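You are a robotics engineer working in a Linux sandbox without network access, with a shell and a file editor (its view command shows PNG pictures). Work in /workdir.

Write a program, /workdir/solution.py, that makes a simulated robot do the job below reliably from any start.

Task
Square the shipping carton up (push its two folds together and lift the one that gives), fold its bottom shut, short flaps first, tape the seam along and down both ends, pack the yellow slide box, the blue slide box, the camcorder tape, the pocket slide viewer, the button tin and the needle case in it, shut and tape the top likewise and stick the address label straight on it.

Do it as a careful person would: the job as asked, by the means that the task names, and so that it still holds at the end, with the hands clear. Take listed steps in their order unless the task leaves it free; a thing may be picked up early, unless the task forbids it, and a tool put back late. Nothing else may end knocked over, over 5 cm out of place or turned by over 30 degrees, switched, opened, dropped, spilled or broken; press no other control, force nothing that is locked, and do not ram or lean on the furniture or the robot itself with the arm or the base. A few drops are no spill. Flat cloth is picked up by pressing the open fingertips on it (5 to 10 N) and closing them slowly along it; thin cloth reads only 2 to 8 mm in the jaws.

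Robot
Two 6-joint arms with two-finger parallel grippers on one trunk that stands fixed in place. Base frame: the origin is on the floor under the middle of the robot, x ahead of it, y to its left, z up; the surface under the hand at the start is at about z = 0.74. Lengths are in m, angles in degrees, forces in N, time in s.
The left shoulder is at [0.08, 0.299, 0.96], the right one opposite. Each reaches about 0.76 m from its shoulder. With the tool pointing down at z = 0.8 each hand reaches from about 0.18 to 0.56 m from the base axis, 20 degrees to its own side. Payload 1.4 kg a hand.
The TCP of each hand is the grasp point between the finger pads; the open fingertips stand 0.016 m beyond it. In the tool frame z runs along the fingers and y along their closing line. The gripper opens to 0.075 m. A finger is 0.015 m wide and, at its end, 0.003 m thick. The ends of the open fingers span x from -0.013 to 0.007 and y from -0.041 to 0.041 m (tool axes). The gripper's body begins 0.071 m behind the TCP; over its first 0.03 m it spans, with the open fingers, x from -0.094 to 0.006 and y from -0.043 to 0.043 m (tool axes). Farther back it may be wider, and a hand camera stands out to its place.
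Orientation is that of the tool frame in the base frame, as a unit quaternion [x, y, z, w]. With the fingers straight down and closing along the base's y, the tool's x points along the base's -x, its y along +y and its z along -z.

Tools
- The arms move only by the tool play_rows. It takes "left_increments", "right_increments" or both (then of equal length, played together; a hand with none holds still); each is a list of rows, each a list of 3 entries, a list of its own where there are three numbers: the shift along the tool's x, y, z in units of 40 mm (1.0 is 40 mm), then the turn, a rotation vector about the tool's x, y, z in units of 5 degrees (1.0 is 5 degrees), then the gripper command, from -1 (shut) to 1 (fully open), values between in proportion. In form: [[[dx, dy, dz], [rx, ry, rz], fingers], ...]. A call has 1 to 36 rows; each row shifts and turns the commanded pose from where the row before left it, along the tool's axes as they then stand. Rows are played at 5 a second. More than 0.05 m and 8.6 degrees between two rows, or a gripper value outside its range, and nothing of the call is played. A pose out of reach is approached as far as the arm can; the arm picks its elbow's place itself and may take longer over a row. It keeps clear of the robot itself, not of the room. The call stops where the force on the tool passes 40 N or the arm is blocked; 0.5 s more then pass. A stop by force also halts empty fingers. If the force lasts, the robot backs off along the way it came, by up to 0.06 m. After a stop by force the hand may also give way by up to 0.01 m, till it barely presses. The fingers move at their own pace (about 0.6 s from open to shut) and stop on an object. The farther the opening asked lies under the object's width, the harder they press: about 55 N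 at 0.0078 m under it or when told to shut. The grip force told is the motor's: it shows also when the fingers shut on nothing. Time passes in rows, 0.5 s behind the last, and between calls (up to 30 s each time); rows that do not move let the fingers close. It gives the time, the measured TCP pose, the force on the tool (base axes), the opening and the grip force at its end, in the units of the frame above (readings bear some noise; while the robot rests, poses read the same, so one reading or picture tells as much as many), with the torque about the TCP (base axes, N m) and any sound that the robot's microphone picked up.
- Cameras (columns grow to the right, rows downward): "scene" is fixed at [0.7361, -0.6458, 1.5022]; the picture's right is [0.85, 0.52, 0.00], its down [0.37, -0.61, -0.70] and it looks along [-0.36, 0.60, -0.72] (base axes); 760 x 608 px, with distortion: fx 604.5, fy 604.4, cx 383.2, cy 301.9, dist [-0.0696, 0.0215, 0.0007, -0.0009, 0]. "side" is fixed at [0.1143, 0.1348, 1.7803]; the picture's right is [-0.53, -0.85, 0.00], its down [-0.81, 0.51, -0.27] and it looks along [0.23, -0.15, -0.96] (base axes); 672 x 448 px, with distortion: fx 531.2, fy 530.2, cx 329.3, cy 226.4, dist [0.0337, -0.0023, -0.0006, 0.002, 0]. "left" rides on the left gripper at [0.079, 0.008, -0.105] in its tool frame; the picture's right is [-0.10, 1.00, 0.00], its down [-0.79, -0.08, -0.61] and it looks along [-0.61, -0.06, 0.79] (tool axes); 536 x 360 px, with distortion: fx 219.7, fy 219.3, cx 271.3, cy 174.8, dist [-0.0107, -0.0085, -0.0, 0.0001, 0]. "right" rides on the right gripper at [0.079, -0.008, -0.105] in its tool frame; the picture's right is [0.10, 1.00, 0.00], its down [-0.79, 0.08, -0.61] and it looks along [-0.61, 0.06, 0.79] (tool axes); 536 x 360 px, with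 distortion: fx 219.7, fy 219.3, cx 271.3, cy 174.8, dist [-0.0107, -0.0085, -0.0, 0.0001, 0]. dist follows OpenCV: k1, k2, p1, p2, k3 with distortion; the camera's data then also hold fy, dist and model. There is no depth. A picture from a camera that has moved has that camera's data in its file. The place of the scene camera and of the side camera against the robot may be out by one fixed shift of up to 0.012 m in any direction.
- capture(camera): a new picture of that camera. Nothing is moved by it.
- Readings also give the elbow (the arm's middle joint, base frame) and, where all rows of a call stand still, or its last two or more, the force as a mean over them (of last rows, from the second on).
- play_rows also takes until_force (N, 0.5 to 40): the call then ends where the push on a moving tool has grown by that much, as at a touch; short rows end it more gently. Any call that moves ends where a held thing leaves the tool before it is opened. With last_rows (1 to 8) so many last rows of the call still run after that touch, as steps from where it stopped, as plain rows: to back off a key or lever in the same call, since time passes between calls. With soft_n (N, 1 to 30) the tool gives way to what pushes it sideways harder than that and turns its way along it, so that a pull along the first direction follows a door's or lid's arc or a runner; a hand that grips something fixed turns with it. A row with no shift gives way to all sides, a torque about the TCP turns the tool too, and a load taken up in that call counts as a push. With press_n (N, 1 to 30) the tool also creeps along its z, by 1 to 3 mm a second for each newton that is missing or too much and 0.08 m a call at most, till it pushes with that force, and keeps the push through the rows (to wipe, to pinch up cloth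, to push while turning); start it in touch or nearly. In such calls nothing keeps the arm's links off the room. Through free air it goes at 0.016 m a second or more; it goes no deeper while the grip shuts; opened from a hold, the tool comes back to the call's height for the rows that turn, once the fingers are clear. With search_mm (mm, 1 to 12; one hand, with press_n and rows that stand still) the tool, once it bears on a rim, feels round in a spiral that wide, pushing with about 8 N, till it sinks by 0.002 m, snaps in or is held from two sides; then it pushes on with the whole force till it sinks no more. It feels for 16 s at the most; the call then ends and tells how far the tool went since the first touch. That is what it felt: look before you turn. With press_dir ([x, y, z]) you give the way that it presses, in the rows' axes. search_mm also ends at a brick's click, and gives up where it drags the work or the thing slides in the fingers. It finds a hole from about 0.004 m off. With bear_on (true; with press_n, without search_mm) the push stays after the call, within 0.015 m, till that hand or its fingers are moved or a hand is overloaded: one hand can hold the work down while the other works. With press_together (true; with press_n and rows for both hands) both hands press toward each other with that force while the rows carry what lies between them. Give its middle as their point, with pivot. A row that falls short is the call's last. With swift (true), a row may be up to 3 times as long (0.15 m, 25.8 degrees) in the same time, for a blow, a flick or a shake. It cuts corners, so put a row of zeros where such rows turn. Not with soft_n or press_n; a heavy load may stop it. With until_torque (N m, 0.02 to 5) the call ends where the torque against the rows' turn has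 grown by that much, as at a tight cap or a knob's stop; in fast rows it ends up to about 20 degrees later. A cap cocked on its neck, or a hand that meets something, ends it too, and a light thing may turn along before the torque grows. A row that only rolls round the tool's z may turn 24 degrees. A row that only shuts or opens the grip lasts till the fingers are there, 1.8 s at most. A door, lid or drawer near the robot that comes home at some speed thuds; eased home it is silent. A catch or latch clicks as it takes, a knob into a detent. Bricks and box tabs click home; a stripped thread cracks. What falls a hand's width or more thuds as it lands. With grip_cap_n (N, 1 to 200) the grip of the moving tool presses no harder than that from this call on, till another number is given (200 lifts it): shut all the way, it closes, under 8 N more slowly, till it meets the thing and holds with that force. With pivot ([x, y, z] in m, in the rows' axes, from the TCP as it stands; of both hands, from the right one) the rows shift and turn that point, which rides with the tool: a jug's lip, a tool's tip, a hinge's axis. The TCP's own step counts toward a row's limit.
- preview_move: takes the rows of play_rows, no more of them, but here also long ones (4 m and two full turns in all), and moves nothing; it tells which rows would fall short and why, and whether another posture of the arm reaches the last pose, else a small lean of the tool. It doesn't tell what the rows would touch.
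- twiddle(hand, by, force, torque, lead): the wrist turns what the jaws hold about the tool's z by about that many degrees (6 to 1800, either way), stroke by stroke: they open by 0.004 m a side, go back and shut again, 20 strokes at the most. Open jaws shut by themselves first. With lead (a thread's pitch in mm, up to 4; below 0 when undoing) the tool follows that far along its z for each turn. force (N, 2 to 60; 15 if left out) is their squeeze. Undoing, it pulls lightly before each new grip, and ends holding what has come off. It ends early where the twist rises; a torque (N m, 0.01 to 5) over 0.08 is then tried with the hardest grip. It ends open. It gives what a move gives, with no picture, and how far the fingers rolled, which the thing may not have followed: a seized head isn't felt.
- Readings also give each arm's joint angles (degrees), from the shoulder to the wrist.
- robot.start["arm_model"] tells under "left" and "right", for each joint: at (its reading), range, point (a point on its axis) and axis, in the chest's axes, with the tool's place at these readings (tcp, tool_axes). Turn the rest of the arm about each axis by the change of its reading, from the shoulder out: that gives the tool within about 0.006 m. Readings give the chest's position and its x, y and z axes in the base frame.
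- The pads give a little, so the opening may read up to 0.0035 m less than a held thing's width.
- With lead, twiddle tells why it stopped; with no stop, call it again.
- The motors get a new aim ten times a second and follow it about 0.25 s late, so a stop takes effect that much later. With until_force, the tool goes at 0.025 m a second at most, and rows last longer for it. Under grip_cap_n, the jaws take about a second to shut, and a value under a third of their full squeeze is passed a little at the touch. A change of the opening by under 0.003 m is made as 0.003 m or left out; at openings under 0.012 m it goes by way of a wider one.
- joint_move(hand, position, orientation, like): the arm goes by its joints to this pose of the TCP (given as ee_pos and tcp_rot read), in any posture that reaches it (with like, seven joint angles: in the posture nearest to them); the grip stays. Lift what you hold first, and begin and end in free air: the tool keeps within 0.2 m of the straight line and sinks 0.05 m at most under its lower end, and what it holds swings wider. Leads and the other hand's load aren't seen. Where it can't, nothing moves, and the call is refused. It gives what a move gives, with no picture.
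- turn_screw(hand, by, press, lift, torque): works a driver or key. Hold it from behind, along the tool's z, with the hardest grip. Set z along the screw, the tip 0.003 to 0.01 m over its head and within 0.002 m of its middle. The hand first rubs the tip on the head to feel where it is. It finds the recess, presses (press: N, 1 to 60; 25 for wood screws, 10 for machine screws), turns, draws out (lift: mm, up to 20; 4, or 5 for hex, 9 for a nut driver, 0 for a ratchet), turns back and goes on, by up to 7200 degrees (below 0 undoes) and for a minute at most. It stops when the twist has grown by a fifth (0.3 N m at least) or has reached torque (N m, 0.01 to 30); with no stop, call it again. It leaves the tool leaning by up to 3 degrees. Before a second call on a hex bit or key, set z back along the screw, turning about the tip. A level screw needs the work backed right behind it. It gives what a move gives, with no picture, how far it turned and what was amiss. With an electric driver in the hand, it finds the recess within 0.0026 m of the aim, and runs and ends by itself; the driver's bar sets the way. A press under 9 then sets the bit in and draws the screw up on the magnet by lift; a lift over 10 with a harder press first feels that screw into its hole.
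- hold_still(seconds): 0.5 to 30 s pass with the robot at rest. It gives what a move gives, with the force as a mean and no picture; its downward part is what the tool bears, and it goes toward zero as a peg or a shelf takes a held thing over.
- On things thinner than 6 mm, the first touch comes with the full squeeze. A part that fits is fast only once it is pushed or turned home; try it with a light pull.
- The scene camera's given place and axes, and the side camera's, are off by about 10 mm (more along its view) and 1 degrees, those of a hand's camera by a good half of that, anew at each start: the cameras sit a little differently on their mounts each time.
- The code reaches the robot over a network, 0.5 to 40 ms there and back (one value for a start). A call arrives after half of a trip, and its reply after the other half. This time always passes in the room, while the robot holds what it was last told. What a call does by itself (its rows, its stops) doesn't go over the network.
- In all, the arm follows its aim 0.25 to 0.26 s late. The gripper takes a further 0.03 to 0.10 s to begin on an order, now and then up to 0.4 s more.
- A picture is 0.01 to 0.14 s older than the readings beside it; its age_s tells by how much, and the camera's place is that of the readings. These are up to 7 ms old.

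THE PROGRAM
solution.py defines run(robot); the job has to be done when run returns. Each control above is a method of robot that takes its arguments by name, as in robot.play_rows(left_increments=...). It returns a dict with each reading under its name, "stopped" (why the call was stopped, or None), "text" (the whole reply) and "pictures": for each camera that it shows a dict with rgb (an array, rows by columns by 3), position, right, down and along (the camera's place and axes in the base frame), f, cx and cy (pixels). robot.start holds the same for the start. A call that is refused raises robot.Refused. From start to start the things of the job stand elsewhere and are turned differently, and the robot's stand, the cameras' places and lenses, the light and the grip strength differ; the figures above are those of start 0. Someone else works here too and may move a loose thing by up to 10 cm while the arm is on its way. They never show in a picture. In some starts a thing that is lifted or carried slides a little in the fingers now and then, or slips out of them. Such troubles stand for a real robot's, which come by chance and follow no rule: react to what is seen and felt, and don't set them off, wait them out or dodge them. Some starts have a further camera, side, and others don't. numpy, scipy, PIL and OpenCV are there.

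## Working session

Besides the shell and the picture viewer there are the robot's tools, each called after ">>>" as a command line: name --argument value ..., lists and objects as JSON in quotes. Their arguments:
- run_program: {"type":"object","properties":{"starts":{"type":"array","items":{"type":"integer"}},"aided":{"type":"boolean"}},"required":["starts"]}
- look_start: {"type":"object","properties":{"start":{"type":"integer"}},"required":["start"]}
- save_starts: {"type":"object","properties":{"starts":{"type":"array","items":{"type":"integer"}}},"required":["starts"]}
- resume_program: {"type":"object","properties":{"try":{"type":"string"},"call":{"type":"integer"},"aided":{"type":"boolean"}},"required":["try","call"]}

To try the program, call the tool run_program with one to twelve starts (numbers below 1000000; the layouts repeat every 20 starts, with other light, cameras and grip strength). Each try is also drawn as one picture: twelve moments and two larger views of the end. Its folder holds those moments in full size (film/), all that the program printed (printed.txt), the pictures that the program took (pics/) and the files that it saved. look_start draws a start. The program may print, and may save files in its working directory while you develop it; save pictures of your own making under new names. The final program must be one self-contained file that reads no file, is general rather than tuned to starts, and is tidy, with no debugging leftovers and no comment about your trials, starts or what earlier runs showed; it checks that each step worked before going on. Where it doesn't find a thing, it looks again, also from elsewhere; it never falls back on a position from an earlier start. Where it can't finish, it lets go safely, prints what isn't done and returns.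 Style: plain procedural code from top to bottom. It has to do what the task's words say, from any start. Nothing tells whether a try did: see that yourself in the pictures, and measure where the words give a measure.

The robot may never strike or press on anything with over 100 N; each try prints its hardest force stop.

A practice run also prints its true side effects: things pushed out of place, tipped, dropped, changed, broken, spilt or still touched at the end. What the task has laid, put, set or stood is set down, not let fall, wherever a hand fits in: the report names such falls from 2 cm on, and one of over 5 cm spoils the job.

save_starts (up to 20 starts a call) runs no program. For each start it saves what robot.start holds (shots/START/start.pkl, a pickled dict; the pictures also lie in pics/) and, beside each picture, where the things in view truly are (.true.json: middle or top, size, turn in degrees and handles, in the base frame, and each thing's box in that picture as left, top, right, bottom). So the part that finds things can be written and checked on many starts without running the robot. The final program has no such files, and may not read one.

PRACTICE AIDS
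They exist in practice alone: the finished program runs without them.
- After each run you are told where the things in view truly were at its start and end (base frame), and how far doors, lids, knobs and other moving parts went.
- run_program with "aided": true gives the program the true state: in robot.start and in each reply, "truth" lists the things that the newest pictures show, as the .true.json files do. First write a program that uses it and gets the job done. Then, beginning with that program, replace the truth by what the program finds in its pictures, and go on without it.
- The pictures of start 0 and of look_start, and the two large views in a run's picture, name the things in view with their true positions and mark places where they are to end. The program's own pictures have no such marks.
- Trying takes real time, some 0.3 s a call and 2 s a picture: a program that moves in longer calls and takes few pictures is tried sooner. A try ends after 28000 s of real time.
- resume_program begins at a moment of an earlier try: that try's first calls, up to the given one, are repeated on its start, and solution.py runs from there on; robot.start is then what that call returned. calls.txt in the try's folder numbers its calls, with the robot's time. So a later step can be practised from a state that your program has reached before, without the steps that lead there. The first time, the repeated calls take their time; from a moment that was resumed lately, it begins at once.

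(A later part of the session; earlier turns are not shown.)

```bash
cd /workdir && wc -l src/*.py exp/j1.py tools/*.py
```

```text
    20 src/aid.py
   313 src/arm.py
    85 src/dbg.py
   250 src/find.py
   398 src/job.py
   103 src/kin.py
    98 src/model.py
   192 src/see.py
    25 exp/j1.py
    22 tools/body.py
    59 tools/dry.py
    16 tools/fit1.py
    46 tools/fit2.py
     4 tools/fit3.py
    50 tools/fit4.py
    53 tools/fit5.py
    21 tools/guard.py
    30 tools/guard2.py
    15 tools/lay.py
    58 tools/lib.py
    11 tools/mk.py
    16 tools/mont.py
     5 tools/rep.py
   154 tools/sfm.py
    18 tools/sv.py
    20 tools/trk.py
  2082 total
```

```bash
cd /workdir && cat src/kin.py src/arm.py
```

```text
import numpy as np
import cv2
from scipy.spatial.transform import Rotation as Rot
from scipy.optimize import least_squares

HANDS = ('left', 'right')
SIDE = {'left': 1.0, 'right': -1.0}
X, Y, Z = np.eye(3)
DOWN = np.diag([-1.0, 1.0, -1.0])
LIMITS = np.array([[-148, 148], [-88, 118], [-70, 85], [-88, 88], [-88, 88], [-118, 118]], float)
LINKS = np.array([[0.02, 0, 0], [0, 0, 0.264], [0.245, 0, 0.06], [0.074, 0, 0], [0.1663, 0, 0], [0, 0, -0.044]])
SHOULDERS = {hand: np.array([0.06, 0.3 * SIDE[hand], 0.96]) for hand in HANDS}
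AXES = (Z, Y, Y, Y, Z, X)
TOOL_AT_ZERO = np.array([[0, 0, 1.0], [0, 1, 0], [-1, 0, 0]])


def vec(*a):
    return np.array(a, float)


def unit(v):
    return np.asarray(v, float) / np.linalg.norm(v)


def turn(axis, degrees):
    """Rotation by the axis' length times the degrees, of which there may be many."""
    if np.ndim(degrees) == 0:
        return cv2.Rodrigues(np.asarray(axis, float) * np.radians(degrees))[0]
    return Rot.from_rotvec(np.outer(degrees, axis), degrees=True).as_matrix().reshape(*np.shape(degrees), 3, 3)


def rotvec(R):
    return np.degrees(Rot.from_matrix(R).as_rotvec())


def frame(p, R=np.eye(3)):
    T = np.zeros(np.broadcast_shapes(np.shape(p)[:-1], R.shape[:-2]) + (4, 4))
    T[..., :3, :3], T[..., :3, 3], T[..., 3, 3] = R, p, 1
    return T


def inverse(T):
    return frame(-T[:3, :3].T @ T[:3, 3], T[:3, :3].T)


def apply(T, points):
    return np.asarray(points, float) @ T[:3, :3].T + T[:3, 3]


def joints_of(reply, hand):
    q, s = reply[hand + '_joint angles'], -SIDE[hand]
    return vec(s * q[0], q[1], q[3] - 90, q[4], -s * (q[5] - 90), s * q[6])


def chain(hand, q):
    """Tool frame, joint points and joint axes for the joint angles q."""
    R = turn(Z, 0 * q[..., 0])
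    p = R @ SHOULDERS[hand]
    points, axes = [], []
    for k, (axis, link) in enumerate(zip(AXES, LINKS)):
        points.append(p)
        axes.append(R @ axis)
        R = R @ turn(axis, q[..., k])
        p = p + R @ link
    return frame(p, R @ TOOL_AT_ZERO), np.stack(points, -2), np.stack(axes, -2)


def forward(hand, q):
    return chain(hand, q)[0]


def angle_of(y, x):
    return np.degrees(np.arctan2(y, x))


def joints_for(hand, T):
    """Joint angles, elbow up, that put the tool at T."""
    T = np.asarray(T)
    w = T[..., :3, :] @ vec(-0.044, 0, -0.1663, 1) - SHOULDERS[hand]
    a1 = angle_of(w[..., 1], w[..., 0])
    z = (turn(Z, -a1) @ T[..., :3, :3])[..., 2]
    pitch = (angle_of(-z[..., 2], z[..., 0]) + 90) % 360 - 90
    a5 = np.degrees(np.arcsin(np.clip(z[..., 1], -1, 1)))
    r = np.hypot(w[..., 0], w[..., 1]) - 0.02 - 0.074 * np.cos(np.radians(pitch))
    h = w[..., 2] + 0.074 * np.sin(np.radians(pitch))
    upper, fore = 0.264, np.hypot(0.245, 0.06)
    fold = (r * r + h * h - upper ** 2 - fore ** 2) / (2 * upper * fore)
    bend = np.arccos(np.clip(fold, -1, 1))
    a2 = angle_of(r, h) - angle_of(fore * np.sin(bend), upper + fore * np.cos(bend))
    a3 = np.degrees(bend) - angle_of(0.245, 0.06)
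    rest = np.swapaxes(turn(Z, a1) @ turn(Y, pitch) @ turn(Z, a5), -1, -2) @ T[..., :3, :3]
    return np.stack([a1, a2, a3, pitch - a2 - a3, a5, angle_of(rest[..., 2, 1], rest[..., 1, 1])], -1)


def margin(hand, T):
    """Degrees that the nearest joint has left at the pose T."""
    q = joints_for(hand, T)
    return np.minimum(q - LIMITS[:, 0], LIMITS[:, 1] - q).min(-1)


def aim(yaw=0.0, lean=0.0, roll=0.0):
    """Tool axes: fingers leant from straight down toward the heading yaw, then rolled."""
    return turn(Z, yaw) @ turn(Y, -lean) @ DOWN @ turn(Z, roll)


# ---------------------------------------------------------------- moving the arms

MASSES = (0.12, 1.3, 0.85, 0.46, 0.37, 0.7)
FLEX = vec(0.05, 0.068, 0.02, 0.21, 0.18, 0.2)
PLAY = vec(0, 0.2, 0.17, 0.13, 0.12, 0)
DRAG = vec(0.57, 0.065, 0.04, 0.03, 0.14, 0.11)
FRICTION = vec(0.25, 0.6, 0.7, 0.55, 0.4, 0.4)
STIFFNESS = vec(80, 80, 80, 10, 10, 10)
OPEN, SHUT = 1.0, -1.0
S = {}


class Failed(Exception):
    pass


def require(fact, trouble):
    if not fact:
        raise Failed(trouble)


def reading(reply, hand):
    return frame(reply[hand + '_ee_pos'], Rot.from_quat(reply[hand + '_tcp_rot']).as_matrix())


def begin(robot):
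    S.update(robot=robot, reply=robot.start, mount={}, things={}, solids={}, carried={})
    S['command'] = {h: reading(robot.start, h) for h in HANDS}
    S['goal'] = {h: reading(robot.start, h) for h in HANDS}
    S['grip'] = {h: OPEN for h in HANDS}
    S['push'] = {h: np.zeros(3) for h in HANDS}
    S['contact'] = {h: vec(0, 0, 0.016) for h in HANDS}
    S['load'] = {h: (np.zeros(3), np.zeros(3)) for h in HANDS}
    for key in ('offset', 'lead', 'way'):
        S[key] = {h: np.zeros(6) for h in HANDS}


def droop(hand, q):
    """How far the links give under their own weight, unseen by the motors."""
    T, P, A = chain(hand, q)
    middles = np.array([P[1], (P[1] + P[2]) / 2, (P[2] + P[3]) / 2, P[3] * 0.25 + P[4] * 0.75,
                        P[4] + 0.035 * T[:3, 2], P[4] + 0.08 * T[:3, 2]])
    arms = np.array([np.array(MASSES[j:]) @ (middles[j:] - P[j]) for j in range(6)])
    torque = (np.cross(arms, -9.81 * Z) * A).sum(1)
    return FLEX * torque + PLAY * np.tanh(torque / 0.1)


def link_angles(hand):
    """The joint angles behind the gears, but for the encoders' offsets."""
    q = (joints_of(S['reply'], hand) + joints_for(hand, reading(S['reply'], hand))) / 2
    if abs(q - joints_of(S['reply'], hand)).max() > 0.3:
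        q = joints_of(S['reply'], hand)
    behind = q - joints_for(hand, S['command'][hand])
    trail = np.clip(behind, -1.5 * FRICTION, 1.5 * FRICTION)
    return q + droop(hand, q) + DRAG * trail + FLEX * STIFFNESS * np.radians(behind - trail)


def pose(hand):
    return forward(hand, link_angles(hand) + S['offset'][hand])


def width(hand):
    return S['reply'][hand + '_width']


def opening(metres):
    return float(np.clip(metres / 0.0375 - 1, -1, 1))


def between(A, B, share):
    return frame(A[:3, 3] + share * (B[:3, 3] - A[:3, 3]), A[:3, :3] @ turn(rotvec(A[:3, :3].T @ B[:3, :3]), share))


def distance(A, B):
    return np.linalg.norm(A[:3, 3] - B[:3, 3]), np.linalg.norm(rotvec(A[:3, :3].T @ B[:3, :3]))


def play(commands, **options):
    """Send the commanded poses of one or both hands as rows."""
    count = len(next(iter(commands.values())))
    for first in range(0, count, 36):
        rows = {}
        for hand, poses in commands.items():
            rows[hand + '_increments'] = []
            for T, grip in poses[first:first + 36]:
                step = inverse(S['command'][hand]) @ T
                rows[hand + '_increments'].append(
                    [(step[:3, 3] / 0.04).tolist(), (rotvec(step[:3, :3]) / 5).tolist(), float(grip)])
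                S['command'][hand], S['grip'][hand] = T, grip
        S['reply'] = S['robot'].play_rows(**rows, **options)
        short = [hand for hand in commands if f'{hand} hand out of reach' in S['reply']['text']]
        stopped = S['reply']['stopped']
        for hand in commands if stopped else short:
            S['command'][hand] = reading(S['reply'], hand)
            if not stopped:
                anchor(hand)
            S['lead'][hand], S['way'][hand] = np.zeros(6), np.zeros(6)
            S['goal'][hand], S['push'][hand] = pose(hand), np.zeros(3)
        if stopped or short:
            return stopped or 'out of reach'
    return None


def anchor(hand):
    """Make the robot's commanded pose the one kept here."""
    T = S['command'][hand]
    try:
        S['reply'] = S['robot'].joint_move(hand=hand, position=T[:3, 3].tolist(), like=S['reply'][hand + '_joint angles'],
                                           orientation=Rot.from_matrix(T[:3, :3]).as_quat().tolist())
    except S['robot'].Refused:
        raise Failed(f'the {hand} arm is at the end of its reach') from None


def give(hand, q, force, at):
    """The degrees by which the joints' aims must lead for the hand to push with the force at a point of the tool."""
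    T, P, A = chain(hand, q)
    return (np.cross(apply(T, at) - P, force) * A).sum(1) * (np.degrees(1 / STIFFNESS) + FLEX)


def move(paths, speed=0.2, spin=36.0, grip=None, push=None, wait=0, least=1, **options):
    """Take the hands together through their lists of true poses."""
    paths = {h: [p] if isinstance(p, np.ndarray) and p.ndim == 2 else list(p) for h, p in paths.items()}
    legs = max(len(p) for p in paths.values())
    paths = {h: [S['goal'][h]] + p + p[-1:] * (legs - len(p)) for h, p in paths.items()}
    commands = {h: [] for h in paths}
    last = {h: (joints_for(h, S['goal'][h]), S['command'][h]) for h in paths}
    push = {h: np.asarray((push or {}).get(h, np.zeros(3)), float) for h in paths}
    for leg in range(legs):
        far, angle = np.max([distance(p[leg], p[leg + 1]) for p in paths.values()], 0)
        count = int(max(least, np.ceil(5 * far / speed - 0.05), np.ceil(5 * angle / spin - 0.05)))
        for i in range(count):
            aims = {}
            for h, p in paths.items():
                q = joints_for(h, between(p[leg], p[leg + 1], (i + 1) / count))
                if np.any(q < LIMITS[:, 0] - 8) or np.any(q > LIMITS[:, 1] + 8) or q[2] < -76:
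                    raise Failed(f'the {h} arm cannot reach a pose on its way (joints {q.round()})')
                S['way'][h] = np.clip(S['way'][h] + (q - last[h][0]) / 0.4, -1, 1)
                force = S['push'][h] + (push[h] - S['push'][h]) * (leg + (i + 1) / count) / legs
                motor = (q - S['offset'][h] - droop(h, q) + S['lead'][h] + FRICTION * S['way'][h]
                         + give(h, q, force, S['contact'][h]) + give(h, q, *S['load'][h]))
                aims[h] = q, forward(h, np.clip(motor, LIMITS[:, 0] + 0.5, LIMITS[:, 1] - 0.5))
            far, angle = np.max([distance(last[h][1], aims[h][1]) for h in paths], 0)
            parts = int(max(1, np.ceil(far / 0.049), np.ceil(angle / 8.5)))
            for h in paths:
                fingers = S['grip'][h] if grip is None else grip.get(h, S['grip'][h])
                commands[h] += [(between(last[h][1], aims[h][1], (k + 1) / parts), fingers) for k in range(parts)]
            last = aims
    for h, p in paths.items():
        S['goal'][h], S['push'][h] = p[-1], push[h]
        commands[h] += commands[h][-1:] * wait
    stopped = play(commands, **options)
    if stopped and 'left the tool' in stopped and not S['carried']:
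        return move({h: p[-1] for h, p in paths.items()}, speed, spin, grip, push, wait, least, **options)
    return stopped


def settle(hands, within=0.0015, tries=5):
    """Take out what the soft joints fall short of the goal."""
    for _ in range(tries):
        short = {h: S['goal'][h][:3, 3] - pose(h)[:3, 3] for h in hands}
        off = [h for h in hands if np.any(abs(short[h]) > within)]
        if not off:
            return
        for h in off:
            beyond = shifted(S['goal'][h], np.clip(short[h], -0.008, 0.008))
            S['lead'][h] = S['lead'][h] + joints_for(h, beyond) - joints_for(h, S['goal'][h])
        move({h: S['goal'][h] for h in off})


def force_for(hand, lead):
    """The force at the hand's point of contact that comes of the joints' aims leading by these degrees."""
    T, P, A = chain(hand, joints_for(hand, pose(hand)))
    unit_leads = np.cross(A, apply(T, S['contact'][hand]) - P) * (np.degrees(1 / STIFFNESS) + FLEX)[:, None]
    return np.linalg.lstsq(unit_leads / FRICTION[:, None], lead / FRICTION, rcond=None)[0]


def pushing(hand):
    """The force with which the hand pushes, by how far its joints trail their aims."""
    q = joints_for(hand, reading(S['reply'], hand))
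    return force_for(hand, joints_for(hand, S['command'][hand]) - q - give(hand, q, *S['load'][hand]))


def track(paths, most=16.0, **options):
    """Take the hands pose by pose against a resistance, each time making up for what they fell short."""
    paths = {h: [p] if isinstance(p, np.ndarray) and p.ndim == 2 else list(p) for h, p in paths.items()}
    for k in range(max(len(p) for p in paths.values())):
        stopped = move({h: p[min(k, len(p) - 1)] for h, p in paths.items()}, **options)
        if stopped:
            return stopped
        for h in paths:
            pressed = S['push'][h] / (np.linalg.norm(S['push'][h]) + 1e-9)
            beyond = apply(pose(h), S['contact'][h]) - apply(S['goal'][h], S['contact'][h])
            wanted = shifted(S['goal'][h], pressed * np.clip(pressed @ beyond, -0.012, 0.006))
            lead = S['lead'][h] + 0.9 * (joints_for(h, wanted) - joints_for(h, pose(h)))
            S['lead'][h] = lead * min(1, most / (np.linalg.norm(force_for(h, lead)) + 1e-9))
    return None


def go(hand, path, grip=None, exact=False, **options):
    stopped = move({hand: path}, grip=None if grip is None else {hand: grip}, **options)
    if exact and not stopped:
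        settle([hand])
    return stopped


def fingers(hand, grip, **options):
    return play({hand: [(S['command'][hand], grip)] * 2}, **options)


def relax(hand):
    S['lead'][hand] = np.zeros(6)


def shifted(T, *by):
    return frame(T[:3, 3] + np.ravel(by), T[:3, :3])


def tip(point, R, at=(0, 0, 0.016)):
    """The pose that has the fingertips, or another spot of the tool, at the point."""
    return frame(np.asarray(point) - R @ at, R)


def swing(goals, grip=None, **options):
    """Go through free air by the joints' shortest way."""
    paths = {}
    for h, T in goals.items():
        a, b = joints_for(h, S['goal'][h]), joints_for(h, T)
        paths[h] = a, b
    count = int(max(abs(b - a).max() for a, b in paths.values()) / 14) + 1
    return move({h: [forward(h, q) for q in np.linspace(a, b, count + 1)[1:]] for h, (a, b) in paths.items()},
                grip=grip, **options)


# ---------------------------------------------------------------- keeping clear

PARK = {h: frame([0.27, 0.30 * SIDE[h], 1.07], aim(0, 25)) for h in HANDS}
STAND = [(frame([0, 0, 0.77]), (0.165, 0.42, 0.075)), (frame([0, 0, 1.1]), (0.035, 0.035, 0.4)),
         (frame([0.5, 0, 0.649]), (0.5, 1, 0.1))]


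def balls(hand, q, gap):
    """Middles and radii of balls that stand for the arm, its hand with the jaws so far apart, and its load."""
    T, P, A = chain(hand, q)
    tool = [(x, s * (gap / 2 + y), z, r) for x, y, z, r in (
        (0, 0, 0.011, 0.005), (-0.004, 0.002, -0.004, 0.008), (-0.008, 0.004, -0.022, 0.012),
        (-0.006, 0.012, -0.052, 0.015), (-0.03, 0.008, -0.045, 0.014), (-0.056, 0.012, -0.06, 0.015)) for s in (-1, 1)]
    tool += [(x, y, -0.086, 0.019) for x in (-0.01, -0.044, -0.078) for y in (-0.03, 0, 0.03)]
    tool += [(0.079, 0.008 * SIDE[hand], -0.11, 0.021), (0.045, 0, -0.12, 0.01), (0.015, 0, -0.13, 0.01),
             (-0.044, 0, -0.125, 0.033), *S['carried'].get(hand, ())]
    tool = np.array(tool)
    elbow, wrist, middle, up = P[..., 2, :], P[..., 3, :], P[..., 4, :], A[..., 4, :]
    arm = np.stack([*np.linspace(elbow, wrist, 7), (P[..., 1, :] + elbow) / 2, middle, middle + 0.06 * up,
                    (wrist + middle) / 2 + 0.035 * up], -2)
    tips = tool[:, :3] @ np.swapaxes(T[..., :3, :3], -1, -2) + T[..., None, :3, 3]
    return np.concatenate([tips, arm], -2), np.r_[tool[:, 3], np.full(11, 0.038)]


def apart(first, second):
    (a, ra), (b, rb) = first, second
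    squares = (a * a).sum(-1)[..., None] + (b * b).sum(-1)[..., None, :] - 2 * a @ np.swapaxes(b, -1, -2)
    return (np.sqrt(abs(squares)) - ra[:, None] - rb).min((-1, -2))


def room(spheres, solids, skip=0):
    """How far the balls, but for the first few, are from the boxes (frame, half sizes)."""
    least = np.ones(spheres[0].shape[:-2])
    for T, half in solids:
        out = abs((spheres[0] - T[:3, 3]) @ T[:3, :3]) - half
        gaps = np.linalg.norm(np.maximum(out, 0), axis=-1) + np.minimum(out.max(-1), 0) - spheres[1]
        least = np.minimum(least, gaps[..., skip:].min(-1))
    return least


def travel(hand, goal, grip=None, speed=0.22, spin=40.0):
    """Go to the goal by the joints, as high and far round as it takes to keep clear."""
    mate = HANDS[hand == 'left']
    other = balls(mate, joints_for(mate, S['goal'][mate]), width(mate))
    gap = max(width(hand), 0 if grip is None else (grip + 1) * 0.0375)
    a, b = joints_for(hand, S['goal'][hand]), joints_for(hand, goal)

    def raised(q, by):
        return np.clip(q + by * vec(0, -0.7, -0.3, 0.6, 0, 0), LIMITS[:, 0] + 4, LIMITS[:, 1] - 4) if by else q

    def cost(p, q):
        far = abs((q - p) * vec(1, 1, 1, 0.6, 0.5, 0.3)).max()
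        swept = balls(hand, np.linspace(p, q, int(far / 2) + 2), gap)
        free = np.minimum(apart(swept, other), room(swept, STAND + list(S['solids'].values())))
        return far * (1 + np.mean((np.maximum(0.03 - free, 0) / 0.01) ** 3)) + 2

    nodes = [a, b] + [raised(q, by) for q in (a, b, (a + b) / 2) for by in (8, 20, 36)] + [joints_for(hand, PARK[hand])]
    routes, done = {0: (0.0, [0])}, set()
    while 1 not in done:
        i = min(routes.keys() - done, key=routes.get)
        done.add(i)
        for j in set(range(len(nodes))) - done if i != 1 else ():
            routes[j] = min(routes.get(j, (np.inf, [])), (routes[i][0] + cost(nodes[i], nodes[j]), routes[i][1] + [j]))
    route = [nodes[i] for i in routes[1][1]]
    relax(hand)
    return go(hand, [forward(hand, k) for p, q in zip(route, route[1:])
                     for k in np.linspace(p, q, int(abs(q - p).max() / 14) + 2)[1:]], grip, speed=speed, spin=spin)


def shortage(share):
    return 3 * np.maximum(1 - share, 0) ** 2


def merit(hand, paths, solids, gap=0.0):
    """What each of many paths (path, step, 4, 4) is worth by the reach and the room that it leaves."""
    swept = balls(hand, joints_for(hand, paths), gap)
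    free = np.minimum(room(swept, solids), room(swept, STAND, 6)).min(1)
    return -shortage(margin(hand, paths).min(1) / 12) - shortage((free + 0.004) / 0.012)
```

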